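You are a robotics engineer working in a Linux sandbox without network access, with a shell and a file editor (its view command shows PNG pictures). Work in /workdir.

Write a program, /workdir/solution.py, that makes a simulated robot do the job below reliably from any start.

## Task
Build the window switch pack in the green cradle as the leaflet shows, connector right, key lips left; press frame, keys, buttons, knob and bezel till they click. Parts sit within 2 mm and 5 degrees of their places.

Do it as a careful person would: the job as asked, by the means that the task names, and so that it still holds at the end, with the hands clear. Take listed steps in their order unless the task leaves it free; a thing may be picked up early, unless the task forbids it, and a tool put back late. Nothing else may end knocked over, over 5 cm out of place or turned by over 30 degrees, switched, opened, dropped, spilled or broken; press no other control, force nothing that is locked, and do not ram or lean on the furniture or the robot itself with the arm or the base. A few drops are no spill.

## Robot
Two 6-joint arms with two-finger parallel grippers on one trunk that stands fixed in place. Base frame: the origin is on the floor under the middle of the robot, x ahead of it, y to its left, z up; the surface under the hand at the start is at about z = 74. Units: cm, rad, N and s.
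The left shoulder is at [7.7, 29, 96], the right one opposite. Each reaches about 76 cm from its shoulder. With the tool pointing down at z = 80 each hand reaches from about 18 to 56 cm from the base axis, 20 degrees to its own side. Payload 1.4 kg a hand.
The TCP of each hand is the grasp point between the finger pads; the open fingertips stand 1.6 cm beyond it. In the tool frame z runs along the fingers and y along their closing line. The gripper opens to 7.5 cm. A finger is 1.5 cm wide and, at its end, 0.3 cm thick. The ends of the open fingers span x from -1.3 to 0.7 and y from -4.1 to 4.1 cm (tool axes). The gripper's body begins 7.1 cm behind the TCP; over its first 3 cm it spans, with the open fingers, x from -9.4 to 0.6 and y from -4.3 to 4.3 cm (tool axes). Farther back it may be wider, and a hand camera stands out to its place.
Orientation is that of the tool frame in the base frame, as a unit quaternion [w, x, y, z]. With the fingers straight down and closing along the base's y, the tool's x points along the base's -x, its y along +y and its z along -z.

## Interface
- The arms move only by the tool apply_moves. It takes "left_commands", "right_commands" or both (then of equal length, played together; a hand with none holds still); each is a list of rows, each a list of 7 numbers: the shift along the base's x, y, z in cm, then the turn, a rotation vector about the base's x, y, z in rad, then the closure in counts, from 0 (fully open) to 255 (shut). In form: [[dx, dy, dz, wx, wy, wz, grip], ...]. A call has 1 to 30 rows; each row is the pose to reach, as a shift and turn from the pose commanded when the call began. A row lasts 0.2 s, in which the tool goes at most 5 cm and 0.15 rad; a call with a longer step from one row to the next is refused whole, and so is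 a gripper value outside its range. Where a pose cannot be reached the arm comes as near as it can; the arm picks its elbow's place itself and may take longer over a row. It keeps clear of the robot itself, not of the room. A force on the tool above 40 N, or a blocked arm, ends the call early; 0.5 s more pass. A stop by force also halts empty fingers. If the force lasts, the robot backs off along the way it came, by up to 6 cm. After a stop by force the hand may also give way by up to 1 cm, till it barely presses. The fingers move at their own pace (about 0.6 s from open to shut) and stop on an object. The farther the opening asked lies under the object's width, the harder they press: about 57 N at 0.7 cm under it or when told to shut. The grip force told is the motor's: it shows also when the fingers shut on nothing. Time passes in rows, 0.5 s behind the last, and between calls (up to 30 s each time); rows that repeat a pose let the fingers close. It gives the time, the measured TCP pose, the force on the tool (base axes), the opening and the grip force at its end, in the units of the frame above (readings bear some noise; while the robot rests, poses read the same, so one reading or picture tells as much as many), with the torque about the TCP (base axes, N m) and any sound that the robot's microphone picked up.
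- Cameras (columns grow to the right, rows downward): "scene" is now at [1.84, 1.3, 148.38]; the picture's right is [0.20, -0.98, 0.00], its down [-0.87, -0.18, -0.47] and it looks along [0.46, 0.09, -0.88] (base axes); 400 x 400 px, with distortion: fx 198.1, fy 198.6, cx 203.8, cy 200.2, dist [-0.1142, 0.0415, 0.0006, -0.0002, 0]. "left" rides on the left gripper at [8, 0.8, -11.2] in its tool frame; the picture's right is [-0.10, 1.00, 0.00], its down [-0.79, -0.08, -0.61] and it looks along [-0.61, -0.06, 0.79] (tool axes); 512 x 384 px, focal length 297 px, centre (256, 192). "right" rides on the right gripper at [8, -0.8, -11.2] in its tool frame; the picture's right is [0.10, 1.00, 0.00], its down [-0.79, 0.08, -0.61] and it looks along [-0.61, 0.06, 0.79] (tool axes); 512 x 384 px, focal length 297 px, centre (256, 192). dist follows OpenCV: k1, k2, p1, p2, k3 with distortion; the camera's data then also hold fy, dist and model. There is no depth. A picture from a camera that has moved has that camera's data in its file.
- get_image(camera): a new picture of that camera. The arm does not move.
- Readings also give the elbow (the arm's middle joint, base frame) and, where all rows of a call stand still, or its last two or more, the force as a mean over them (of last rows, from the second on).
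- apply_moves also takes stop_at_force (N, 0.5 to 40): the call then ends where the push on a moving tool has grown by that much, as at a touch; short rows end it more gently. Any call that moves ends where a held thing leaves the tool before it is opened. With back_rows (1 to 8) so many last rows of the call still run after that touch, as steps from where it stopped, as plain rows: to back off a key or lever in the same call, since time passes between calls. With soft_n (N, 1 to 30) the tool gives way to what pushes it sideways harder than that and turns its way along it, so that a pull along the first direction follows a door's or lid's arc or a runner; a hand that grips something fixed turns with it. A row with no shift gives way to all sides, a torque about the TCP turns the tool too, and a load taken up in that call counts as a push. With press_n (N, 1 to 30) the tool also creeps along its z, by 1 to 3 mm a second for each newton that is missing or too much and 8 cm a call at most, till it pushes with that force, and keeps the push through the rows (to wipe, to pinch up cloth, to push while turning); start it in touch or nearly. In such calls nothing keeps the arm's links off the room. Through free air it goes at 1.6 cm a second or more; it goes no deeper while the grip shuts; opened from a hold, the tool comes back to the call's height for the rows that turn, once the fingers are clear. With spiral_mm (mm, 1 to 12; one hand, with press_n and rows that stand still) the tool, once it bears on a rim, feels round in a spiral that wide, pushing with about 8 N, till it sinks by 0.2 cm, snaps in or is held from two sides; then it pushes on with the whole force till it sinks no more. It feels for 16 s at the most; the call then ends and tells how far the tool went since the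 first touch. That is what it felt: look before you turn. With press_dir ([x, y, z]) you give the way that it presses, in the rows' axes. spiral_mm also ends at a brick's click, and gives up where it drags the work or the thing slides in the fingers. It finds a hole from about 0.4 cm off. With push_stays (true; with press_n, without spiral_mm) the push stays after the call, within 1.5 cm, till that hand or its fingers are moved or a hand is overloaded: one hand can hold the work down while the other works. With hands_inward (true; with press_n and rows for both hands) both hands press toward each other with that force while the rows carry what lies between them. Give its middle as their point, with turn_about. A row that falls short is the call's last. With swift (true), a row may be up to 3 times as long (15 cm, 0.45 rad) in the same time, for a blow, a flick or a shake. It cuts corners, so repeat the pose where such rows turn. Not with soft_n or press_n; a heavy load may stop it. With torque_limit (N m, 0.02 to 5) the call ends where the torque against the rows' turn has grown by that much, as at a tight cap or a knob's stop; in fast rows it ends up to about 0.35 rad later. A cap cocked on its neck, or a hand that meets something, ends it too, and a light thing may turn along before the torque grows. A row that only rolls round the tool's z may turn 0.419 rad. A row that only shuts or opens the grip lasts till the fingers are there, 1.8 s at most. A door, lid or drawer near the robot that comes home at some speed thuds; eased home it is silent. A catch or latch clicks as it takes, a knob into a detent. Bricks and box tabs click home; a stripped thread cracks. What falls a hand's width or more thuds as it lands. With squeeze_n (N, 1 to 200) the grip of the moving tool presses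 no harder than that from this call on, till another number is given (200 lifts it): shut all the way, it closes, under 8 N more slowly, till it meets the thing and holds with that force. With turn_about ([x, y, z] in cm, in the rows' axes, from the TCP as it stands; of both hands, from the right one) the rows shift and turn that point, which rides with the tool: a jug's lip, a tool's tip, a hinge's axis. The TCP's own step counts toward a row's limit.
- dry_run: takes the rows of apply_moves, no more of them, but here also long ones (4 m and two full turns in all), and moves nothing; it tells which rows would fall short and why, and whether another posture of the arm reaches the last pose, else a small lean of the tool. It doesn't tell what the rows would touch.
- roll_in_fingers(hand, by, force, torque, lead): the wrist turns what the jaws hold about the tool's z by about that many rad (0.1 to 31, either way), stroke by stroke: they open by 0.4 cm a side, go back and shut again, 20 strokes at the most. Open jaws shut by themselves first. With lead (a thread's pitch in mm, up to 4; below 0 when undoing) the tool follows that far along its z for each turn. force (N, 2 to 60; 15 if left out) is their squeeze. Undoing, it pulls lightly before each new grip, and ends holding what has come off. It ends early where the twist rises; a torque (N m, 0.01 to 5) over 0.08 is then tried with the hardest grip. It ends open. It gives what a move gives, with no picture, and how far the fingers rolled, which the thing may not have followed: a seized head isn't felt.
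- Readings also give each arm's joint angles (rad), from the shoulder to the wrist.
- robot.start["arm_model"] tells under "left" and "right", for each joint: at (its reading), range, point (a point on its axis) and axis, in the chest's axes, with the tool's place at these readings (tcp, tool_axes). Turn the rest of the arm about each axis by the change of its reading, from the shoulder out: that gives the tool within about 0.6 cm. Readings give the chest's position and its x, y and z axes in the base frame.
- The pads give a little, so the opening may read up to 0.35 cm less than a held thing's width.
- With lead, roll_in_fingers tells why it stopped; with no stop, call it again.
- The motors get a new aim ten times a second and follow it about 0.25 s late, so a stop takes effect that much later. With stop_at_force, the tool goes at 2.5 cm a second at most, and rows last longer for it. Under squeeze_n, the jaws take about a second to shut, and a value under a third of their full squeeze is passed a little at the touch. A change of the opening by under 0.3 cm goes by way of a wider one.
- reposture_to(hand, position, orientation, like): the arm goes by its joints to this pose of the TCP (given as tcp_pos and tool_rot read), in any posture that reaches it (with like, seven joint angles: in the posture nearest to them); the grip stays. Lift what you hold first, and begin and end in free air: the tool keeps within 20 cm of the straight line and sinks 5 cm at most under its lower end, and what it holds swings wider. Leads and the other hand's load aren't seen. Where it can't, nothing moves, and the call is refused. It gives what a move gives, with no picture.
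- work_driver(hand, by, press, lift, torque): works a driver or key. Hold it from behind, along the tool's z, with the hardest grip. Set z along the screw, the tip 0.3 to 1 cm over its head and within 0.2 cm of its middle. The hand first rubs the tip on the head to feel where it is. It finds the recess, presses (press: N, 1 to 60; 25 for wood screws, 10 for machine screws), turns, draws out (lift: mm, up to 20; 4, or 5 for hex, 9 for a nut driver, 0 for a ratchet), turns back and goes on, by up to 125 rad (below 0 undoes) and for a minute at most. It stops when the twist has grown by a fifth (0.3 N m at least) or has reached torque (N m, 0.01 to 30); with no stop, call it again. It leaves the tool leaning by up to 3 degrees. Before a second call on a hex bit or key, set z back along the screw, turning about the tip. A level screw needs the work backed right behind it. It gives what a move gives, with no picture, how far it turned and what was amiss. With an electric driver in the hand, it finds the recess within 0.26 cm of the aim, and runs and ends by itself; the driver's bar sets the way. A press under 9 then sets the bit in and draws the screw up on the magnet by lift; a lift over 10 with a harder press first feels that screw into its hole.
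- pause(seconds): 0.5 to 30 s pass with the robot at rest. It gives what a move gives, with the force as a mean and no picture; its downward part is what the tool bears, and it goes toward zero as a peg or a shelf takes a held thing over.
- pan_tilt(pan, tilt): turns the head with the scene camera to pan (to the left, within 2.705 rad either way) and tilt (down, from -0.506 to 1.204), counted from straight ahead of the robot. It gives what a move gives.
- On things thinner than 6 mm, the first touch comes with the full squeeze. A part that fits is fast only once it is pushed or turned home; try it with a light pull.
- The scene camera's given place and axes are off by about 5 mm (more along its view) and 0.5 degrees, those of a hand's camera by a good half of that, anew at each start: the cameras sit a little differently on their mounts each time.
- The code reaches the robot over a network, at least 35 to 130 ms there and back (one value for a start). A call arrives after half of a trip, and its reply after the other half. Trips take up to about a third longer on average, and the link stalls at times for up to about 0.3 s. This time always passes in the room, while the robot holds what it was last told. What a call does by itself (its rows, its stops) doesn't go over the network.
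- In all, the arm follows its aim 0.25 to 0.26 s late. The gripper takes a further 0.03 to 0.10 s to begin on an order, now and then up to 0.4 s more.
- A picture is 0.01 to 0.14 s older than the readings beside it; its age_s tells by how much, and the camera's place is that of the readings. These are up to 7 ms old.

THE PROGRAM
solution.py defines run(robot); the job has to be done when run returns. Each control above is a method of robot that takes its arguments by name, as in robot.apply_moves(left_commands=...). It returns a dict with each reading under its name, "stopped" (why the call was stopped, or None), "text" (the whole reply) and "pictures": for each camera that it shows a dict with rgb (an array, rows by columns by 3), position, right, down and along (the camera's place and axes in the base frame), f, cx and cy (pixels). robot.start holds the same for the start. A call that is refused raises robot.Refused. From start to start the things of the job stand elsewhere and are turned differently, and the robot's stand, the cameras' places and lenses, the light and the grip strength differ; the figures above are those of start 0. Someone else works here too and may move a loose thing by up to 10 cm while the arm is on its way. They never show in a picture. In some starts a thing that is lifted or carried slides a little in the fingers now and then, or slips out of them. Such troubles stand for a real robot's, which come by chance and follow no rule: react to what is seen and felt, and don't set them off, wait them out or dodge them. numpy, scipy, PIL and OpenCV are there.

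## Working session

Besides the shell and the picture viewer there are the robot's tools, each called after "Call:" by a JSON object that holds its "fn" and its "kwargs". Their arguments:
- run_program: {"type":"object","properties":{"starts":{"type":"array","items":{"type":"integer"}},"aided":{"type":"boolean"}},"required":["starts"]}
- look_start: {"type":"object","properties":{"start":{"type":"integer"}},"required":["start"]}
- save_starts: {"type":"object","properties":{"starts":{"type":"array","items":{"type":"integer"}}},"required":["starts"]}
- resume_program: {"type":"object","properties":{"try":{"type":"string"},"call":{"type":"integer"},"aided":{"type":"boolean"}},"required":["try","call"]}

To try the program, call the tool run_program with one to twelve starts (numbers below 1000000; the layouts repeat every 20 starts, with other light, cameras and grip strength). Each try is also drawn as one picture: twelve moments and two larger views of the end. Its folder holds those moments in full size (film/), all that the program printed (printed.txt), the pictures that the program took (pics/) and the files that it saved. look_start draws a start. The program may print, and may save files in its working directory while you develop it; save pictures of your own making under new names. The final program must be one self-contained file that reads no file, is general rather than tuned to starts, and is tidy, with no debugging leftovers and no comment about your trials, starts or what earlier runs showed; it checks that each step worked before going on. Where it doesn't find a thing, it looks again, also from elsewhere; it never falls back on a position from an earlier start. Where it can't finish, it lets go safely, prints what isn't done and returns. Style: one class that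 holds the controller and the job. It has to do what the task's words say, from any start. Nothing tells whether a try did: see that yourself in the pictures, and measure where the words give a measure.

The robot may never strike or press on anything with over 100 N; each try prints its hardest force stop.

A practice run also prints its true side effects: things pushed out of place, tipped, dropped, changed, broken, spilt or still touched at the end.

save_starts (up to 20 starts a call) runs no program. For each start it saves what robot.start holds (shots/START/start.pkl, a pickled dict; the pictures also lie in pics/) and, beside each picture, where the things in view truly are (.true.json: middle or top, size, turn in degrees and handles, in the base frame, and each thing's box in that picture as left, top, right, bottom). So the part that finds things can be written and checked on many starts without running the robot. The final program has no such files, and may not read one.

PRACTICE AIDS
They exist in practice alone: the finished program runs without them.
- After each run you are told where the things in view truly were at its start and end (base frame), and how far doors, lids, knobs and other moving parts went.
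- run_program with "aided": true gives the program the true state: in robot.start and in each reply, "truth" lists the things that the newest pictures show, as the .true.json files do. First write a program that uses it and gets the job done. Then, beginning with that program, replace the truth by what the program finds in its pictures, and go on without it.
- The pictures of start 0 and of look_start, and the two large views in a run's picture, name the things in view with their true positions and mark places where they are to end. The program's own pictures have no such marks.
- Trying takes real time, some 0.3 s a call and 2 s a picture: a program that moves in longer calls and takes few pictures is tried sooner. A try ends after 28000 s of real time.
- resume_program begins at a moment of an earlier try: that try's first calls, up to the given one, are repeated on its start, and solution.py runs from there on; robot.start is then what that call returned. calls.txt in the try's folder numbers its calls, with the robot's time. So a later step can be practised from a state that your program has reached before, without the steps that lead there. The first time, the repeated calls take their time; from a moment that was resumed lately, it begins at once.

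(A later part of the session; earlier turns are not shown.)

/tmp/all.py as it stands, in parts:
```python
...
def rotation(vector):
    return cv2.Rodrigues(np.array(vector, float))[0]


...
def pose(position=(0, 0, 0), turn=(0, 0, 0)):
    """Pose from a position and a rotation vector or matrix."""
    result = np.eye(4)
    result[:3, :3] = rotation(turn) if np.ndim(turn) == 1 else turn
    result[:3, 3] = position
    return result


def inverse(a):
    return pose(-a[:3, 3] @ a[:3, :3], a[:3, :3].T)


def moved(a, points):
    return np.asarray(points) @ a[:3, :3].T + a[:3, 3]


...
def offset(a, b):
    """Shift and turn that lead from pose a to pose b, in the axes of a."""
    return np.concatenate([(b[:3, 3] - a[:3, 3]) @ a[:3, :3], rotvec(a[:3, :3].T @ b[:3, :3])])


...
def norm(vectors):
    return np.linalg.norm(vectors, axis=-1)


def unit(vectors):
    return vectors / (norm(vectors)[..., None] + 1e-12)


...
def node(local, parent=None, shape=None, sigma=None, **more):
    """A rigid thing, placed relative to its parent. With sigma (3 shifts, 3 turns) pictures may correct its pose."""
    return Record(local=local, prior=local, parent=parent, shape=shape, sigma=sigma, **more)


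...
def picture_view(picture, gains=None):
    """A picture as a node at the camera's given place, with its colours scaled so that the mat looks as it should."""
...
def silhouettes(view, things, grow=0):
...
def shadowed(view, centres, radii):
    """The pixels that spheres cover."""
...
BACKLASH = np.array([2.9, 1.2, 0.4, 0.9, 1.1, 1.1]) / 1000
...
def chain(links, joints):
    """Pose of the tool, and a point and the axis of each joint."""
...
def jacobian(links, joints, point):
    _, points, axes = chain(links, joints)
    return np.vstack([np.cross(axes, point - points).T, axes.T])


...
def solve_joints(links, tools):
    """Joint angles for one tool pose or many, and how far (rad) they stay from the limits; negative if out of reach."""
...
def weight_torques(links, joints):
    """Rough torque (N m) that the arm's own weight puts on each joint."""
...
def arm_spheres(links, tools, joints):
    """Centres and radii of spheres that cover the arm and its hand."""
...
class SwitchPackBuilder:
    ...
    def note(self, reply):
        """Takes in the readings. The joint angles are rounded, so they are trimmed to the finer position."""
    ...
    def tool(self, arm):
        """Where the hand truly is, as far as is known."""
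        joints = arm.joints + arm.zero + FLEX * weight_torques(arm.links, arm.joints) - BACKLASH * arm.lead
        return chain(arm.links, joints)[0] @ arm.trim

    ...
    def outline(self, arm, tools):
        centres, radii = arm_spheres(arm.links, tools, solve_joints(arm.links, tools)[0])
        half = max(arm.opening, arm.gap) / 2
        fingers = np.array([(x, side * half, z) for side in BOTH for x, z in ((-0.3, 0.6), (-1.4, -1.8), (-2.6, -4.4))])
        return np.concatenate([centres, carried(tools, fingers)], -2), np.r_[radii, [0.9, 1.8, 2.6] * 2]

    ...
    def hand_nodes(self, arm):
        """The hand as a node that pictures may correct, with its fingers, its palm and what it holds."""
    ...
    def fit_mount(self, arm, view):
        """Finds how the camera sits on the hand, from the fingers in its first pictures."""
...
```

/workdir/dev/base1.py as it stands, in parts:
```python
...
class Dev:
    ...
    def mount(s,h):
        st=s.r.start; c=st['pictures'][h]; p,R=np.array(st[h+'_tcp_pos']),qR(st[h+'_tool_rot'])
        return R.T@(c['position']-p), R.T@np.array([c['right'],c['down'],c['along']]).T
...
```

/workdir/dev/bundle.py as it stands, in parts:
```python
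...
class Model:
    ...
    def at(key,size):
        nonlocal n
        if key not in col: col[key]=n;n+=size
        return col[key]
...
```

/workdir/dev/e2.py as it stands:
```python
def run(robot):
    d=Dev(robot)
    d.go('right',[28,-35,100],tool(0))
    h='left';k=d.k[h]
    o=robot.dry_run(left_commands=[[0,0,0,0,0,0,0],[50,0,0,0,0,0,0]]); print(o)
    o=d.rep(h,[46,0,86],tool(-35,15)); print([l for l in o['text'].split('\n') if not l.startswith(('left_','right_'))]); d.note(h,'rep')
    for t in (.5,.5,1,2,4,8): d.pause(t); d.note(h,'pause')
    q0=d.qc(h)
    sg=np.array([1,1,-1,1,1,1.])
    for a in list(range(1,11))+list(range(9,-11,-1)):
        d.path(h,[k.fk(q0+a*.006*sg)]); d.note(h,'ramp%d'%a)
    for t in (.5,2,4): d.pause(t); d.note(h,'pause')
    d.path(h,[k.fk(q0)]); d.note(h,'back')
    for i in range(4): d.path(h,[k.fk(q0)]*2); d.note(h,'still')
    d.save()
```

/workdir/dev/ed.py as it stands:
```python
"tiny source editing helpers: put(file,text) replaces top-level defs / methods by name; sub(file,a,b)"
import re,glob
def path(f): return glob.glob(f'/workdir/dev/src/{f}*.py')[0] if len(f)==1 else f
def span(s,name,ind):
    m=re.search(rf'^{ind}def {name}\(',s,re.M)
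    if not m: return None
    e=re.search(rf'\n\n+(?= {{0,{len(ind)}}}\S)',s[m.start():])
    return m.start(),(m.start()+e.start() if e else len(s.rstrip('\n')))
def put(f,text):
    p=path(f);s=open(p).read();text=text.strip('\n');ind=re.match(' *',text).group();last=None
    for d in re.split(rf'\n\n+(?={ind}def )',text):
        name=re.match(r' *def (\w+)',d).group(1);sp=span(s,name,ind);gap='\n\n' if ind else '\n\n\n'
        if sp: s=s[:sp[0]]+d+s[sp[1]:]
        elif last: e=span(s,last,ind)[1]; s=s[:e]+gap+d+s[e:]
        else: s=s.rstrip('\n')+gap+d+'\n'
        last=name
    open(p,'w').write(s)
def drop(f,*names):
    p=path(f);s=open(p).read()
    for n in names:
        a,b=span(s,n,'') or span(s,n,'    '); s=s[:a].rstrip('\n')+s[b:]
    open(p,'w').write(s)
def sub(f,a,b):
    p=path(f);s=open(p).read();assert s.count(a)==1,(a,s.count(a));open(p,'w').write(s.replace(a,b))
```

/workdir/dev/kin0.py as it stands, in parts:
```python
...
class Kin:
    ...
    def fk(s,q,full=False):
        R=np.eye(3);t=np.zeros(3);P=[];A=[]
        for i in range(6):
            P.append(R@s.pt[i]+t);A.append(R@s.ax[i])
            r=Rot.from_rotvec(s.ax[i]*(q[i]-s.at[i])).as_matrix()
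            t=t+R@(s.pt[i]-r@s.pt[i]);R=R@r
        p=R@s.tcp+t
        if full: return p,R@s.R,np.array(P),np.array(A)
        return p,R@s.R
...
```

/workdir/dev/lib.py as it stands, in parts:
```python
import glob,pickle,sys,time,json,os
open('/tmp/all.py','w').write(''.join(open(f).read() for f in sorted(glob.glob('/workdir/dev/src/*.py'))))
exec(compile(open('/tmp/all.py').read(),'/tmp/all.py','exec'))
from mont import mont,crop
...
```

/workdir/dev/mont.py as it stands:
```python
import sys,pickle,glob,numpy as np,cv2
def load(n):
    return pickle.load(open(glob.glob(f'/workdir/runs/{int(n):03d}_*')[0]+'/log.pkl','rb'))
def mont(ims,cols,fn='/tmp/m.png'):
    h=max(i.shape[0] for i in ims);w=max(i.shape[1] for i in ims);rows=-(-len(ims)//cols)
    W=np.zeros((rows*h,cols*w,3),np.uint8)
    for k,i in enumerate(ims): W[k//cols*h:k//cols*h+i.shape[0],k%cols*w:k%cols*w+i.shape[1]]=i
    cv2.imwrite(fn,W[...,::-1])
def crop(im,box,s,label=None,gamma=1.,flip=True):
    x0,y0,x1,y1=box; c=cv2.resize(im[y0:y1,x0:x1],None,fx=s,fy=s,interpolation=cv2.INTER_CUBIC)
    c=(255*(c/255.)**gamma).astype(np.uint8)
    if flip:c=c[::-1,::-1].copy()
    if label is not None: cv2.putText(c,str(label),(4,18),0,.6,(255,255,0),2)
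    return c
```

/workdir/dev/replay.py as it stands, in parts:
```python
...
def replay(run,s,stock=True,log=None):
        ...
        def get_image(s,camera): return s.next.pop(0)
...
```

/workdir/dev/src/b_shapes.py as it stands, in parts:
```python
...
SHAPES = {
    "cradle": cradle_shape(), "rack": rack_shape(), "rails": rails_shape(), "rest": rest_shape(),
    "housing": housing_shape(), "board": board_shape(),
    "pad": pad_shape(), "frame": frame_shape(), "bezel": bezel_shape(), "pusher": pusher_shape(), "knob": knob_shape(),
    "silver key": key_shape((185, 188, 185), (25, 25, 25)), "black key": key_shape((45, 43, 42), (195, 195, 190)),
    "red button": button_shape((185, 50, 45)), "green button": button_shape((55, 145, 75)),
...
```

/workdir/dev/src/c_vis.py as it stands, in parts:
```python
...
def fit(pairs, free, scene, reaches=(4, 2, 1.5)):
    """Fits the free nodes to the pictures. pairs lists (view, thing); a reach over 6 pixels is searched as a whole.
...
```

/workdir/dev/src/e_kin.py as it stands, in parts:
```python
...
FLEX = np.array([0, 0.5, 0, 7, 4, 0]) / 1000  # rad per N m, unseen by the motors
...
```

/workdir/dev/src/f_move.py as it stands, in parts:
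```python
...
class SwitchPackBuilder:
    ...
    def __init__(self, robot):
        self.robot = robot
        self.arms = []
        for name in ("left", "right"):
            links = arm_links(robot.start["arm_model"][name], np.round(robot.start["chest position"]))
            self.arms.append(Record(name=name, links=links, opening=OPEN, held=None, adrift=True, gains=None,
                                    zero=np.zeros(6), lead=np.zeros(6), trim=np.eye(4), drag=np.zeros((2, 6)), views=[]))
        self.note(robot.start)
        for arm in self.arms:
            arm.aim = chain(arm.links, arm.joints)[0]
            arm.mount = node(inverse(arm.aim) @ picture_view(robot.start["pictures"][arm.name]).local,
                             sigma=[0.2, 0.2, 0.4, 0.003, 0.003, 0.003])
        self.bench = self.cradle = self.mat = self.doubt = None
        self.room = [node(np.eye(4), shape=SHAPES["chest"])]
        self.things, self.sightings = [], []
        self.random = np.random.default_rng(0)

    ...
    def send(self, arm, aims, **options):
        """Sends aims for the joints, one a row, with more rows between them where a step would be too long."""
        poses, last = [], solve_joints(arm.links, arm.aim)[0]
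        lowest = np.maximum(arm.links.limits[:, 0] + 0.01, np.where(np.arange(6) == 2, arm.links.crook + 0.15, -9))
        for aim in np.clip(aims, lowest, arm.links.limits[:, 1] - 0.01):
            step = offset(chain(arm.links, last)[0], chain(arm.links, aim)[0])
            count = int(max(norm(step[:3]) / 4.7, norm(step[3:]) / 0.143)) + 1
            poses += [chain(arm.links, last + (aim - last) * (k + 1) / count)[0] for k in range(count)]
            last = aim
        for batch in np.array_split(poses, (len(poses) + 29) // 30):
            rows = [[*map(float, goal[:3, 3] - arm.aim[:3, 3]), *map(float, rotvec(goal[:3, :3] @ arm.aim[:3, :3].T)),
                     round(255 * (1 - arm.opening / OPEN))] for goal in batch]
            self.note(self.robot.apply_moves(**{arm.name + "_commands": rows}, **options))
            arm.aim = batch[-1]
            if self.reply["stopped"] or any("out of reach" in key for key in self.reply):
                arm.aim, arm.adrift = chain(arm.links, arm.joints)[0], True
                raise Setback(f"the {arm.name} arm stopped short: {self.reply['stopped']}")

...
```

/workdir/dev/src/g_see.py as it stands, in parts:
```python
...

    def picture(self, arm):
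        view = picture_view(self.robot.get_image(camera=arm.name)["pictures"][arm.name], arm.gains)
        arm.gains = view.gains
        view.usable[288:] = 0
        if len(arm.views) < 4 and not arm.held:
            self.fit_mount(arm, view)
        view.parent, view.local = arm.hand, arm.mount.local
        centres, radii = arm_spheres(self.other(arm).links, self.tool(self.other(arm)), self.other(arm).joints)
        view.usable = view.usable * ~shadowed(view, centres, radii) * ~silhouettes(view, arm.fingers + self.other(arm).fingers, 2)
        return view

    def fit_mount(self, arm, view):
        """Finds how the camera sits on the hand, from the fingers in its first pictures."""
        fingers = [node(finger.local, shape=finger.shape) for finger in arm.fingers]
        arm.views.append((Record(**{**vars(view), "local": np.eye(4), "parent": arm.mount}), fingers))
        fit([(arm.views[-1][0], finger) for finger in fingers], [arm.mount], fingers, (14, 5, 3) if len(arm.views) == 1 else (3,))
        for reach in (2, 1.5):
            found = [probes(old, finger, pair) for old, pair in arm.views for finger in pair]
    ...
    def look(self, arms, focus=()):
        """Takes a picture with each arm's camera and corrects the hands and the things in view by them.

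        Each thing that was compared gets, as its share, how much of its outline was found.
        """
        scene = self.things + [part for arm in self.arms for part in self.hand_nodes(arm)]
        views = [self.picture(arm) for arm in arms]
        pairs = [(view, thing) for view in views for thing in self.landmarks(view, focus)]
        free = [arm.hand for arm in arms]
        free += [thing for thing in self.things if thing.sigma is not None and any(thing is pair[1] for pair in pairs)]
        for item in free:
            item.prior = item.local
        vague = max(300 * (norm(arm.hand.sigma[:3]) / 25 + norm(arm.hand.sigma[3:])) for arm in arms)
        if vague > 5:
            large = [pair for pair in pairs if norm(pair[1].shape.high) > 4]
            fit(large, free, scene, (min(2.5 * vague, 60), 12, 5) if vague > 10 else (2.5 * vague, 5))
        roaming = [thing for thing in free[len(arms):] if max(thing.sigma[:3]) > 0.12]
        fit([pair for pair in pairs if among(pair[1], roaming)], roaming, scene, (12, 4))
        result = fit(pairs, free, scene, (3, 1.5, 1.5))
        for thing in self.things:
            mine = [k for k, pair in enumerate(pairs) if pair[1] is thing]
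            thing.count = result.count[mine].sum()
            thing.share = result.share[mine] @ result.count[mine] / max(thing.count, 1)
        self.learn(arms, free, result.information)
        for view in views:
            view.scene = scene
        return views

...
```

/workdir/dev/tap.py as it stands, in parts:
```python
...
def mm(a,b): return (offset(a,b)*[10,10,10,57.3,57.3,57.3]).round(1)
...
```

View /tmp/m.png

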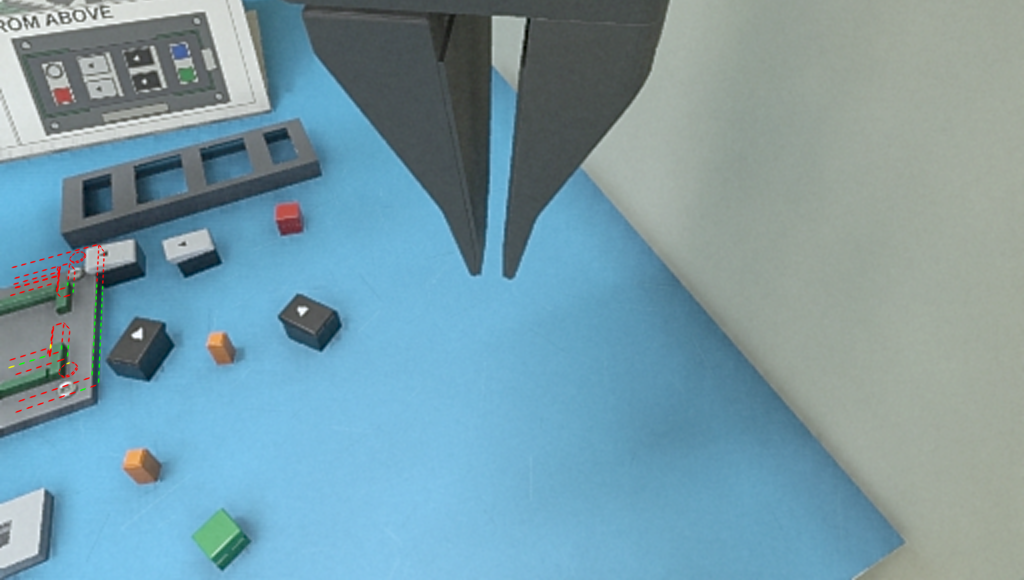

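```bash
cd /workdir/dev; python - <<'EOF'
from ed import *
sub('f','''            arm.mount = node(inverse(arm.aim) @ picture_view(robot.start["pictures"][arm.name]).local,
                             sigma=[0.2, 0.2, 0.4, 0.003, 0.003, 0.003])''','''            arm.mount = node(inverse(arm.aim) @ picture_view(robot.start["pictures"][arm.name]).local,
                             sigma=[0.25, 0.25, 0.4, 0.003, 0.003, 0.003])''')
put('g','''
    def picture(self, arm):
        """A picture from the hand's camera. Its place tells the joints' readings, which may still have changed."""
        view = picture_view(self.robot.get_image(camera=arm.name)["pictures"][arm.name], arm.gains)
        arm.gains, arm.joints = view.gains, solve_joints(arm.links, view.local @ inverse(arm.mount.prior))[0]
        view.usable[288:] = 0
        return view

    def attach(self, arm, view):
        """Puts the view on the hand, and masks the fingers and the other arm."""
        if len(arm.views) < 4 and not arm.held and arm.opening > 2:
            self.fit_mount(arm, view)
        view.parent, view.local = arm.hand, arm.mount.local
        other = self.other(arm)
        view.usable = view.usable * ~silhouettes(view, arm.fingers + other.fingers, 2)
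        view.usable *= ~shadowed(view, *arm_spheres(other.links, self.tool(other), other.joints))
''')
sub('g','''        scene = self.things + [part for arm in self.arms for part in self.hand_nodes(arm)]
        views = [self.picture(arm) for arm in arms]
''','''        views = [self.picture(arm) for arm in arms]
        scene = self.things + [part for arm in self.arms for part in self.hand_nodes(arm)]
        for arm, view in zip(arms, views):
            self.attach(arm, view)
''')
EOF
cat > k12.py <<'EOF'
from replay import *
def truth_pose(kind,t):
    sh=SHAPES[kind];R=rotation((0,0,np.radians(t['yaw'])));c=(sh.low+sh.high)/2
    return pose((*(np.array(t['centre'])-R@c)[:2],t['foot_top_z'][0]),R)
OUT={}
for st in sys.argv[1:]:
    V=[];W=None
    for b,v,s in replay(12,st):
        a=b.arms[v.parent is b.arms[1].hand];V.append((v,a,a.joints.copy(),a.lead.copy(),inverse(b.bench.local)@v.parent.local))
        if len(V)==10: W=[(t.kind,t.local.copy()) for t in b.things];B0=b.bench.local.copy();b.take_stock=lambda v:0
    T=[node(truth_pose(k[0],t),shape=SHAPES[k[0]],sigma=[.04,.04,.02,.002,.002,.006],kind=k[0]) for k,t in b.truth.items() if t['tilt']<2 and k[0]!='bezel']
    P=np.array([(l[:2,3],t.local[:2,3]) for k,l in W for t in T if t.kind==k and norm((B0@l)[:3,3]-t.local[:3,3])<2.5]);A=(P[:,0]-P[:,0].mean(0))@(1,1j);Bc=(P[:,1]-P[:,1].mean(0))@(1,1j)
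    R=rotation((0,0,np.angle((A.conj()*Bc).sum())));B=pose((*(P[:,1].mean(0)-R[:2,:2]@P[:,0].mean(0)),74),R)
    T+=[node(B@l,shape=SHAPES[k],sigma=[.1,.1,.001,1e-4,1e-4,.01],kind=k) for k,l in W if k in('cradle','rack')]
    print(st,'bench err',mm(B,B0),[mm(a.mount.prior,a.mount.local) for a in b.arms])
    for v,a,j,l,h in V:
        H=v.parent;best=None
        for d in [(0,0),(0,.6),(0,-.6),(0,1.1),(0,-1.1),(.6,0),(-.6,0)]:
            H.local=H.prior=B@pose((*d,0))@h;H.sigma=[.5,.5,.3,.02,.02,.02];r=fit([(v,t) for t in T],[H],T,(5,4,2));sc=r.share@r.count/max(r.count.sum(),1)
            if not best or sc>best[0]:best=(sc,H.local,r.count.sum())
            if sc>.8:break
        H.local=H.prior=best[1];v.ok=best[0]>.72 and best[2]>200
    V=[x for x in V if x[0].ok]
    fit([(x[0],t) for x in V for t in T],[x[0].parent for x in V]+T,T,(2,1.5))
    OUT=[dict(arm=a.name,links=a.links,j=j,lead=l,hand=v.parent.local) for v,a,j,l,h in V];pickle.dump(OUT,open(f'/tmp/k12_{st}.pkl','wb'))
    if st in('19','8'):
      for o in sorted(OUT,key=lambda o:o['arm']): print('  ',o['arm'][0],o['j'],''.join('+-'[int(x<0)] for x in o['lead']),((solve_joints(o['links'],o['hand'])[0]-o['j']-FLEX*weight_torques(o['links'],o['j']))*1e3).round())
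EOF
export OMP_NUM_THREADS=1 OPENBLAS_NUM_THREADS=1; python k12.py 2 3 8 > /tmp/o1 2>&1 & python k12.py 15 16 19 >/tmp/o2 2>&1; wait; cat /tmp/o1 /tmp/o2
```

```text
2 bench err [-10.   -6.6   0.    0.    0.    0. ] [array([-2.8,  2.2,  1.7,  0.1, -0.2, -0.1]), array([-1.2, -0.4,  0.3,  0.1,  0.1, -0. ])]
3 bench err [3.2 9.4 0.  0.  0.  0.4] [array([ 0.1,  0.3,  2.7,  0.2,  0. , -0.2]), array([ 0.1,  0.9, -6.7,  0.2,  0.1,  0.2])]
8 bench err [  4.5 -11.5   0.    0.    0.   -2.3] [array([ 1.2,  0.1,  0. ,  0.2, -0.1, -0. ]), array([ 2.5,  7.8, -1. , -0. ,  0.1, -0.2])]
   r [0.85 0.85 0.96 1.35 1.21 1.34] +-++-+ [ -30.   89. -152.  156.   28.  -22.]
   r [0.2  0.58 1.36 0.77 1.61 0.16] --+-+- [  -2.   80. -122.  119.    9.    7.]
   r [ 0.43  0.74  1.    1.28  1.9  -1.7 ] -+-++- [ -22.   67. -102.   93.   -7.  -12.]
Traceback (most recent call last):
  File "/workdir/dev/k12.py", line 1, in <module>
    from replay import *
  File "/workdir/dev/replay.py", line 2, in <module>
    from lib import *
  File "/workdir/dev/lib.py", line 5, in <module>
    np.set_printoptions(precision=2,suppress=True,linewidth=190)
    ^^
NameError: name 'np' is not defined
```

```bash
cd /workdir/dev; python - <<'EOF'
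from ed import *
sub('lib.py',"""open('/tmp/all.py','w').write(''.join(open(f).read() for f in sorted(glob.glob('/workdir/dev/src/*.py'))))
exec(compile(open('/tmp/all.py').read(),'/tmp/all.py','exec'))""","""os.environ['OMP_NUM_THREADS']=os.environ['OPENBLAS_NUM_THREADS']='1'
SRC=''.join(open(f).read() for f in sorted(glob.glob('/workdir/dev/src/*.py')));open('/tmp/all.py','w').write(SRC)
exec(compile(SRC,'/tmp/all.py','exec'))""")
sub('k12.py',"if st in('19','8'):","if 1:")
sub('k12.py',"((solve_joints(o['links'],o['hand'])[0]-o['j']-FLEX*weight_torques(o['links'],o['j']))*1e3).round())","((solve_joints(o['links'],o['hand'])[0]-o['j']-FLEX*weight_torques(o['links'],o['j']))*1e3).round(),((moved(o['hand'],o['links'].pivot)-moved(chain(o['links'],o['j'])[0],o['links'].pivot))*10).round())")
EOF
python k12.py 16 > /tmp/o1 2>&1 & python k12.py 19 >/tmp/o2 2>&1; wait; cat /tmp/o1 /tmp/o2; python -c "
from lib import *
for s in (0,8,16,19):
    d=pickle.load(open(f'/workdir/shots/{s}/start.pkl','rb'));print(s,d['chest position'],d['chest axes'],d['arm_model']['left']['point'][:2],d['arm_model']['right']['point'][0])"
```

```text
16 bench err [ 1.8 -1.9  0.   0.   0.  -0.4] [array([ 1.1, -0.6,  3.7, -0.1, -0.1,  0.2]), array([-2.1, -0.7, -1.9,  0.2,  0.1,  0.2])]
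   l [ 0.72  1.08  0.88  1.34  1.88 -1.09] ++-++- [-7. -4.  2. -8.  5. 21.] [ 2.  2. -2.]
   l [ 0.45  0.77  1.34  0.87  1.54 -0.08] --+--+ [ -0. -10.  13. -10.   8.  18.] [-1.  1. -2.]
   l [0.51 0.66 1.54 0.76 1.85 0.98] +-+-++ [ -5. -10.  16. -14.   5.  16.] [-1.  3. -2.]
   l [0.13 0.07 1.95 1.36 1.28 0.87] +++--+ [-7. -9.  5. -6.  7. 19.] [-1.  2.  0.]
   l [-0.32  0.61  1.37  1.44  1.34  0.68] -+-++- [  6.   2. -19.  11.   6.  27.] [ 3. -1.  2.]
   l [0.06 0.89 0.88 1.36 1.21 1.61] ++-+-+ [ -4.  11. -27.  17.   6.  20.] [ 2.  2. -1.]
   l [0.09 0.06 1.98 0.94 1.58 0.07] +-+-+- [-10. -10.   7.  -3.  -3.  17.] [-1.  3.  0.]
   l [0.4  0.32 1.6  0.88 1.61 0.1 ] ++--+- [ -8. -14.  13.  -8.  -1.  17.] [-1.  4. -0.]
   r [0.55 1.09 0.7  1.25 1.24 1.88] ++-+-+ [  -2.   61. -124.   93.   33.    7.] [ 4.  2. -2.]
   r [0.81 1.01 0.79 0.97 1.55 0.01] +-+-+- [ -5.  47. -83.  68.  26.   2.] [ 5.  1. -6.]
   r [0.9  1.03 0.9  0.83 1.95 0.81] +-+-++ [ -6.  37. -62.  53.  27.  -2.] [ 5.  1. -6.]
   r [0.37 0.67 1.11 1.4  1.2  1.4 ] --++-+ [ 11.  10. -17.  21.  34.  18.] [-0.  5. -2.]
   r [1.17 0.6  1.26 1.09 1.56 0.09] ++-+-+ [ -7.  24. -32.  40.  31.  -0.] [ 4.  2. -5.]
   r [0.68 0.61 1.25 1.09 1.58 0.15] -+-+++ [  3.  28. -51.  52.  29.   7.] [ 3.  4. -1.]
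   r [ 0.19  0.64  1.2   1.1   1.53 -0.08] -+-+-- [  7.  24. -53.  53.  28.  15.] [3. 4. 1.]
19 bench err [0.5 0.1 0.  0.  0.  0.3] [array([ 1.8, -1.5, -6.8, -0. ,  0.2, -0. ]), array([-4.7,  2.7, -7.3,  0.1, -0.1,  0.1])]
   l [ 0.73  1.06  0.92  1.33  1.88 -1.08] ++-++- [-14. -20.  29. -23.  -1.  83.] [ 3.  6. -1.]
   l [ 0.47  0.83  1.25  0.9   1.55 -0.12] --+--+ [ -6. -15.  22. -12.   2.  80.] [-1.  4. -1.]
   l [0.5  0.69 1.5  0.76 1.86 0.9 ] +-+-++ [-11. -15.  23. -16.  -3.  81.] [-1.  6. -2.]
   l [0.67 0.52 1.57 1.42 1.52 0.05] ++-+-+ [-10. -19.  27. -19.  10.  89.] [-1.  5. -1.]
   l [ 0.02  0.58  1.36  1.39  1.57 -0.09] -+-++- [-12. -12.   9. -11.  -7.  79.] [-1.  5.  0.]
   l [0.37 0.78 0.85 1.35 1.59 0.01] ++-+++ [-15. -18.  21. -11.  -8.  77.] [ 1.  7. -0.]
   l [ 0.78 -0.22  2.12  1.09  1.56 -0.11] +-++-+ [-12. -22.  25.  -8.   5.  82.] [-2.  6. -2.]
   l [ 0.14 -0.15  2.26  0.7   1.61  0.02] -++-++ [-18. -15.  16. -10. -13.  71.] [-3.  5. -1.]
   l [ 0.73  0.72  1.1   1.16  1.56 -0.17] ++-+-- [-11. -27.  42. -23.   3.  84.] [ 0.  7. -1.]
   l [ 0.69  0.74  1.02  1.36  1.91 -1.77] --+++- [ -1. -12.  18. -11.   4.  88.] [-0.  1. -2.]
   r [0.55 1.08 0.72 1.24 1.24 1.88] ++-+-+ [-10.  32. -67.  54.  15.  23.] [ 5. -3. -2.]
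   r [ 0.82  1.04  0.77  0.98  1.56 -0.  ] +-+-+- [ -7.  16. -20.  22.  12.  20.] [ 4. -2. -7.]
   r [0.91 1.1  0.82 0.87 1.96 0.81] +++-++ [-12.  19. -29.  24.  10.  15.] [ 6. -3. -6.]
   r [ 0.74  0.86  0.84  1.44  1.56 -0.07] ++-+-- [ -6.  13. -24.  25.  16.  31.] [ 3. -1. -3.]
   r [ 0.25  0.87  0.82  1.26  1.56 -0.03] -+-+-+ [ -1.  15. -45.  38.  11.  27.] [2. 0. 1.]
   r [ 0.4   0.84  0.91  1.4   1.74 -1.45] +-+-+- [-10.  12. -32.  33.   6.  25.] [ 3. -4. -0.]
0 [0.0, -0.01, 96.0] [[1.0, -0.0002, 0.0], [0.0002, 1.0, 0.0], [0.0, 0.0, 1.0]] [[6.0, 30.0, -4.09], [7.74, 29.01, 0.0]] [6.0, -30.0, -4.09]
8 [-0.01, -0.01, 96.02] [[1.0, -0.0002, 0.0], [0.0002, 1.0, 0.0], [0.0, 0.0, 1.0]] [[6.0, 30.0, -4.09], [7.88, 29.31, 0.0]] [6.0, -30.0, -4.09]
16 [0.01, 0.0, 95.99] [[1.0, -0.0002, 0.0], [0.0002, 1.0, 0.0], [0.0, 0.0, 1.0]] [[6.0, 30.0, -4.09], [7.95, 29.56, 0.0]] [6.0, -30.0, -4.09]
19 [-0.01, 0.0, 96.0] [[1.0, -0.0002, 0.0], [0.0002, 1.0, 0.0], [0.0, 0.0, 1.0]] [[6.0, 30.0, -4.09], [7.98, 29.75, 0.0]] [6.0, -30.0, -4.09]
```

```bash
cd /workdir/dev; python - <<'EOF'
from ed import *
sub('k12.py',"if 1:","if 0:")
sub('k12.py',"hand=v.parent.local)","I=fit([(v,t) for t in T],[v.parent],T,(1.5,)).information,hand=v.parent.local)")
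sub('k12.py',"for d in [(0,0),(0,.6),(0,-.6),(0,1.1),(0,-1.1),(.6,0),(-.6,0)]:\n            H.local=H.prior=B@pose((*d,0))@h;","for d in [B@pose((*d,0))@h for d in [(0,0),(0,.6),(0,-.6),(0,1.1),(0,-1.1),(.6,0),(-.6,0),(0,1.7),(0,-1.7)]]:\n            H.local=H.prior=d;")
sub('k12.py',"    print(st,'bench err'","    print(st,len(P),'bench err'")
EOF
python k12.py 2 3 8 > /tmp/o1 2>&1 & python k12.py 15 16 19 >/tmp/o2 2>&1; wait; cat /tmp/o1 /tmp/o2 | cut -c1-60
cat > k13.py <<'EOF'
from lib import *
G={'zero':[.015,.02,.03,.04,.04,.05],'base':[.4]*3,'tilt':[.01]*2,'len':[.4]*2,'scale':[.02]*6,'mount':[.2]*3+[.004]*3,'flex':[.003]*2+[.01]*2,'back':[.003]*6,'sin2':[.01]*12}
def cols(o):
    l=o['links'];j=o['j']+FLEX*weight_torques(l,o['j'])-BACKLASH*o['lead']+o['z'];T,P,A=chain(l,j);J=jacobian(l,j,T[:3,3]);tr=lambda d:np.r_[d,0,0,0]
    c={'zero':J,'base':np.eye(6)[:,:3],'tilt':np.array([np.r_[np.cross(a,T[:3,3]-l.base),a] for a in np.eye(3)[:2]]).T,'len':np.array([tr(unit(P[2]-P[1])),tr(unit(P[3]-P[2]))]).T,'scale':J*(j-[.4,.7,1.2,1.1,1.57,0]),'mount':np.kron(np.eye(2),T[:3,:3]),'flex':(J*weight_torques(l,j))[:,1:5],'back':J*o['lead'],'sin2':np.c_[J*np.sin(3*j),J*np.cos(3*j)]}
    K=np.kron(np.eye(2),T[:3,:3].T)
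    return {k:K@v for k,v in c.items()},offset(T,o['hand'])+K@J@o['z']
D={}
for f in sorted(glob.glob('/tmp/k12_*.pkl')):
    for o in pickle.load(open(f,'rb')): o['z']=np.zeros(6);D.setdefault(f[9:-4]+o['arm'][0],[]).append(o)
from scipy.linalg import block_diag
def ev(O,gs):
    for it in range(2):
        cs=[cols(o) for o in O];A=np.vstack([np.hstack([c[0][g] for g in gs]) for c in cs]);y=np.concatenate([c[1] for c in cs]);s=np.concatenate([G[g] for g in gs])
        N=block_diag(*[4*np.linalg.inv(o['I']+np.diag([4,4,4,2e3,2e3,2e3]))+np.diag([.06]*3+[.003]*3)**2 for o in O]);C=N+(A*s**2)@A.T;al=np.linalg.solve(C,y);x=s**2*(A.T@al)
        for o in O:o['z']=x[:6]
    return y@al+np.linalg.slogdet(C)[1]-np.linalg.slogdet(N)[1],x
print([(k,len(O)) for k,O in D.items()])
for gs in [[]]+[[g] for g in list(G)[1:]]+[['base',g] for g in list(G)[2:]]+[['len',g] for g in list(G)[4:]]:
    e=np.array([ev(O,['zero']+gs)[0] for O in D.values()]);print(gs,e.round(),e.sum().round())
for k,O in D.items(): print(k,(ev(O,['zero','base','len','mount'])[1][:14]*([1e3]*6+[10]*8)).round())
EOF
python k13.py
```

```text
2 12 bench err [-10.   -6.6   0.    0.    0.    0. ] [array(
3 6 bench err [3.2 9.4 0.  0.  0.  0.4] [array([ 0.1,  0.3, 
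8 12 bench err [  4.5 -11.5   0.    0.    0.   -2.3] [array(
15 8 bench err [-4.2 -0.5  0.   0.   0.   0.4] [array([ 2.6,
16 14 bench err [ 1.8 -1.9  0.   0.   0.  -0.4] [array([ 1.1
19 13 bench err [0.5 0.1 0.  0.  0.  0.3] [array([ 1.8, -1.5
[('15l', 8), ('15r', 8), ('16l', 8), ('16r', 7), ('19l', 10), ('19r', 6), ('2l', 9), ('2r', 3), ('3l', 6), ('3r', 5), ('8r', 3)]
[] [ 199.  155.   91.  206.  161.  148. 1184.   96.  157.  193.  384.] 2975.0
['base'] [120. 153.  95. 133. 128. 152. 153.  55.  85.  87. 104.] 1264.0
['tilt'] [166.  81.  91. 150. 152.  66. 972.  91. 159. 177. 337.] 2442.0
['len'] [163. 153.  94. 169. 166. 150. 643.  65. 137. 181. 374.] 2294.0
['scale'] [166. 167. 107. 175. 182. 138. 554.  79. 119. 176. 182.] 2046.0
['mount'] [184. 167.  92. 183. 162. 144. 951.  77. 131. 158. 308.] 2557.0
['flex'] [174. 162.  91. 206. 160. 128. 809.  94. 131. 186. 337.] 2479.0
['back'] [ 180.  165.  104.  196.  166.  139. 1075.   84.  157.  188.  184.] 2637.0
['sin2'] [160. 162. 122. 176. 168. 141. 582.  80. 124. 172. 159.] 2045.0
['base', 'tilt'] [107.  78.  94.  82. 112.  70. 131.  55.  89.  77.  95.] 991.0
['base', 'len'] [126. 154.  96. 136. 129. 154. 149.  54.  86.  90. 104.] 1277.0
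['base', 'scale'] [137. 168. 108. 148. 146. 139. 164.  62.  98. 101.  92.] 1363.0
['base', 'mount'] [119. 162.  97. 137. 125. 144. 143.  57.  82.  88.  91.] 1245.0
['base', 'flex'] [124. 157.  92. 134. 128. 130. 156.  57.  85.  92.  96.] 1252.0
['base', 'back'] [126. 162. 109. 143. 135. 144. 160.  58.  93.  98.  89.] 1318.0
['base', 'sin2'] [133. 162. 124. 158. 153. 140. 173.  65. 106. 108.  90.] 1414.0
['len', 'scale'] [153. 170. 110. 162. 186. 139. 342.  60. 122. 162. 164.] 1771.0
['len', 'mount'] [154. 164.  98. 166. 165. 146. 564.  62. 115. 145. 296.] 2074.0
['len', 'flex'] [159. 159.  94. 171. 167. 130. 615.  66. 131. 175. 310.] 2177.0
['len', 'back'] [151. 157. 107. 166. 170. 141. 503.  63. 138. 174. 162.] 1931.0
['len', 'sin2'] [147. 160. 127. 164. 172. 141. 382.  62. 126. 160. 140.] 1782.0
15l [-4. -5.  3. 22. -8. -6.  7.  2. -2.  0. -1.  0. -1. -2.]
15r [ -7.  -0.   5.   7. -14. -20.   2.  -2.   1.   2.   0.   0.   0.  -0.]
16l [ 1. -5.  9. -9.  3. 23.  2.  1. -1.  1. -1.  1.  0. -1.]
16r [  2.   6. -12.  37.  29.   8.   4.   2.   1.   1.   0.   1.   0.   2.]
19l [ -1. -12.   9.  -4.   0.  90.   0.   4.  -3.   1.   0.   1.   1.  -1.]
19r [ -6.  14. -13.  19.   7.  24.   2.  -1.   3.   1.  -0.   0.   1.   0.]
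2l [ 6. -2.  9. 55. 41. 46. 16. -4. -1. -1. -2. -1.  1.  0.]
2r [12. -4.  6. 35. 45.  9.  5.  2.  1.  2.  3. -0. -1. -0.]
3l [  8.  -4.   4. -30.  27. -20.  -6.  -2.   0.   1.  -1.  -1.   1.  -0.]
3r [  5.  -0. -14. -25.  30.  38. -11.  -1.  -1.   0.   1.  -1.  -0.  -0.]
8r [ 8.  6. 14. 59. 13. 19. 19. -4.  2.  1. -1. -1.  2. -1.]
```

```bash
cd /workdir/dev; sed -i '/^for gs in/,$d' k13.py; cat >> k13.py <<'EOF'
G['base']=[.8,.8,.3]
for gs in [[]]+[[g] for g in list(G)[3:]]:
    e=np.array([ev(O,['zero','base','tilt']+gs)[0] for O in D.values()]);print(gs,e.round(),e.sum().round())
for k,O in D.items(): print(k,(ev(O,['zero','base','tilt'])[1][:11]*([1e3]*6+[10]*3+[1e3]*2)).round())
EOF
python k13.py
```

```text
[('15l', 8), ('15r', 8), ('16l', 8), ('16r', 7), ('19l', 10), ('19r', 6), ('2l', 9), ('2r', 3), ('3l', 6), ('3r', 5), ('8r', 3)]
[] [108.  80.  96.  83. 114.  72. 124.  55.  90.  73.  80.] 975.0
['len'] [113.  82.  96.  87. 112.  73. 124.  54.  91.  75.  82.] 989.0
['scale'] [127.  97. 113. 101. 125.  85. 140.  62. 102.  88.  83.] 1123.0
['mount'] [106.  86.  96.  91. 104.  78. 125.  58.  85.  77.  76.] 982.0
['flex'] [113.  84.  97.  88. 111.  75. 130.  56.  89.  77.  79.] 1000.0
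['back'] [116.  93. 110.  94. 124.  84. 137.  59.  98.  85.  79.] 1079.0
['sin2'] [125. 111. 128. 112. 134.  92. 142.  66. 111.  94.  81.] 1196.0
15l [ -3.  12.  -0.  25. -10.  -4.   6.   2.  -1.  -3. -16.]
15r [ -8.   3.  -3.  11. -25. -16.   2.  -1.   1. -11. -10.]
16l [  0.  -5.  11. -10.   1.  23.   1.   2.   1.   3.  -4.]
16r [ 1.  3. -8. 34. 19.  9.  5.  2. -1. -9. -8.]
19l [ -1.  -1.  12.  -7.  -4.  90.   1.   4.  -1.  -2. -14.]
19r [ -6.  12. -18.  26.  -6.  27.   2.  -0.  -1. -13. -14.]
2l [ 6.  8. -4. 69. 48. 45. 14. -4. -4. -9. -9.]
2r [ 13.  13. -17.  45.  43.  12.   8.   1.   1.   0.  -8.]
3l [  7.  -1.  -8. -24.  28. -21.  -7.  -2.  -0.  -1.   1.]
3r [ -1.   5. -10. -31.  20.  35. -12.   2.  -0.  -2. -12.]
8r [  3.   9.  11.  73.  11.  14.  20.  -1.  -1.   4. -15.]
```

```bash
cd /workdir/dev; sed -i '/^for gs in/,$d' k13.py; python - <<'EOF'
from ed import *
sub('k13.py',"    K=np.kron","""    R=np.eye(3)
    for k in range(6):
        c[f'r{k}']=np.array([np.r_[np.cross(a,T[:3,3]-P[k]),a] for a in R.T]).T;c[f't{k}']=np.vstack([R,0*R]);R=R@rotation(l.axes[k]*(j[k]-l.at[k]))
    K=np.kron""")
EOF
cat >> k13.py <<'EOF'
for k in range(6):G[f'r{k}']=[.01]*3;G[f't{k}']=[.15]*3
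def pr(gs,tag=None): e=np.array([ev(O,['zero','base']+gs)[0] for O in D.values()]);print(tag or gs,e.round(),e.sum().round())
for k in range(6): pr([f'r{k}'])
for sr,st in [(.003,.001),(.006,.001),(.006,.1),(.01,.001)]:
    for k in range(6):G[f'r{k}']=[sr]*3;G[f't{k}']=[st]*3
    pr([f'{a}{k}' for a in 'rt' for k in range(6)],(sr,st))
EOF
python k13.py
```

```text
[('15l', 8), ('15r', 8), ('16l', 8), ('16r', 7), ('19l', 10), ('19r', 6), ('2l', 9), ('2r', 3), ('3l', 6), ('3r', 5), ('8r', 3)]
['r0'] [108.  80.  97.  83. 114.  73. 125.  55.  90.  73.  81.] 979.0
['r1'] [117. 150. 100. 131. 130. 140. 139.  55.  86.  82.  89.] 1220.0
['r2'] [121. 156. 102. 136. 136. 148. 148.  55.  86.  82.  88.] 1258.0
['r3'] [122. 155. 102. 134. 132. 149. 150.  55.  85.  84.  88.] 1255.0
['r4'] [123. 158.  99. 134. 130. 153. 142.  55.  80.  85.  89.] 1246.0
['r5'] [122. 156.  98. 131. 131. 145. 145.  55.  86.  84.  87.] 1240.0
(0.003, 0.001) [113.  97.  96.  93. 122.  96. 131.  54.  84.  78.  85.] 1049.0
(0.006, 0.001) [113.  90. 100.  89. 121.  81. 132.  55.  88.  77.  83.] 1029.0
(0.006, 0.1) [114.  92.  98.  91. 117.  82. 130.  55.  91.  79.  83.] 1032.0
(0.01, 0.001) [116.  94. 106.  93. 124.  80. 137.  57.  94.  80.  84.] 1064.0
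```

```bash
cd /workdir/dev; grep look ../runs/012_start6/log.txt | cut -c1-90; cat > /tmp/t.py <<'EOF'
import sys;sys.path.insert(0,'/workdir/dev')
from replay import *
for b,v,s in replay(12,3,False): pass
C=[c for c in b.C if c[0]=='apply_moves'];b.note(C[-2][2]);a=b.arms[0];o=b.arms[1];T=chain(a.links,a.joints)[0]
print(o.joints,b.tool(o)[:3,3])
oc,orr=b.outline(o,b.tool(o))
for r in C[-1][1]['left_commands'][3:9]:
    P=pose(T[:3,3]+r[:3],rotation(r[3:6])@T[:3,:3]);c,rr=b.outline(a,P);d=norm(c[:,None]-oc)-orr-rr[:,None];print(P[:3,3],d.min().round(1),np.unravel_index(d.argmin(),d.shape))
EOF
python /tmp/t.py
```

```text
 look#7 t=11.3 cpu=0.1 l[-0.1  0.1 -0.   0.1  0.1  0. ] *cra0.49
 look#9 t=15.2 cpu=0.1 l[ 0.  0.  0.  0. -0.  0.] *cra0.51
 look#11 t=18.7 cpu=0.1 l[0. 0. 0. 0. 0. 0.] *cra0.68
 look#13 t=24.3 cpu=0.1 l[ 0. -0.  0. -0. -0.  0.] *cra0.65
 look#15 t=28.4 cpu=0.1 l[ 0.  0. -0.  0. -0.  0.] *cra0.58
 look#17 t=31.6 cpu=0.1 l[ 0. -0.  0. -0. -0.  0.] *cra0.51
[ 0.52  0.8   0.94  1.36  1.88 -1.88] [ 53.31 -13.45  94.78]
[58.84  2.91 91.09] 1.9 (np.int64(2), np.int64(0))
[58.84  2.91 91.65] 1.9 (np.int64(2), np.int64(0))
[57.19  3.11 94.6 ] 1.6 (np.int64(2), np.int64(0))
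[53.5   4.43 94.37] 1.9 (np.int64(2), np.int64(0))
[49.83  5.76 94.16] 2.0 (np.int64(0), np.int64(0))
[47.62  6.61 93.93] 2.4 (np.int64(0), np.int64(0))
```

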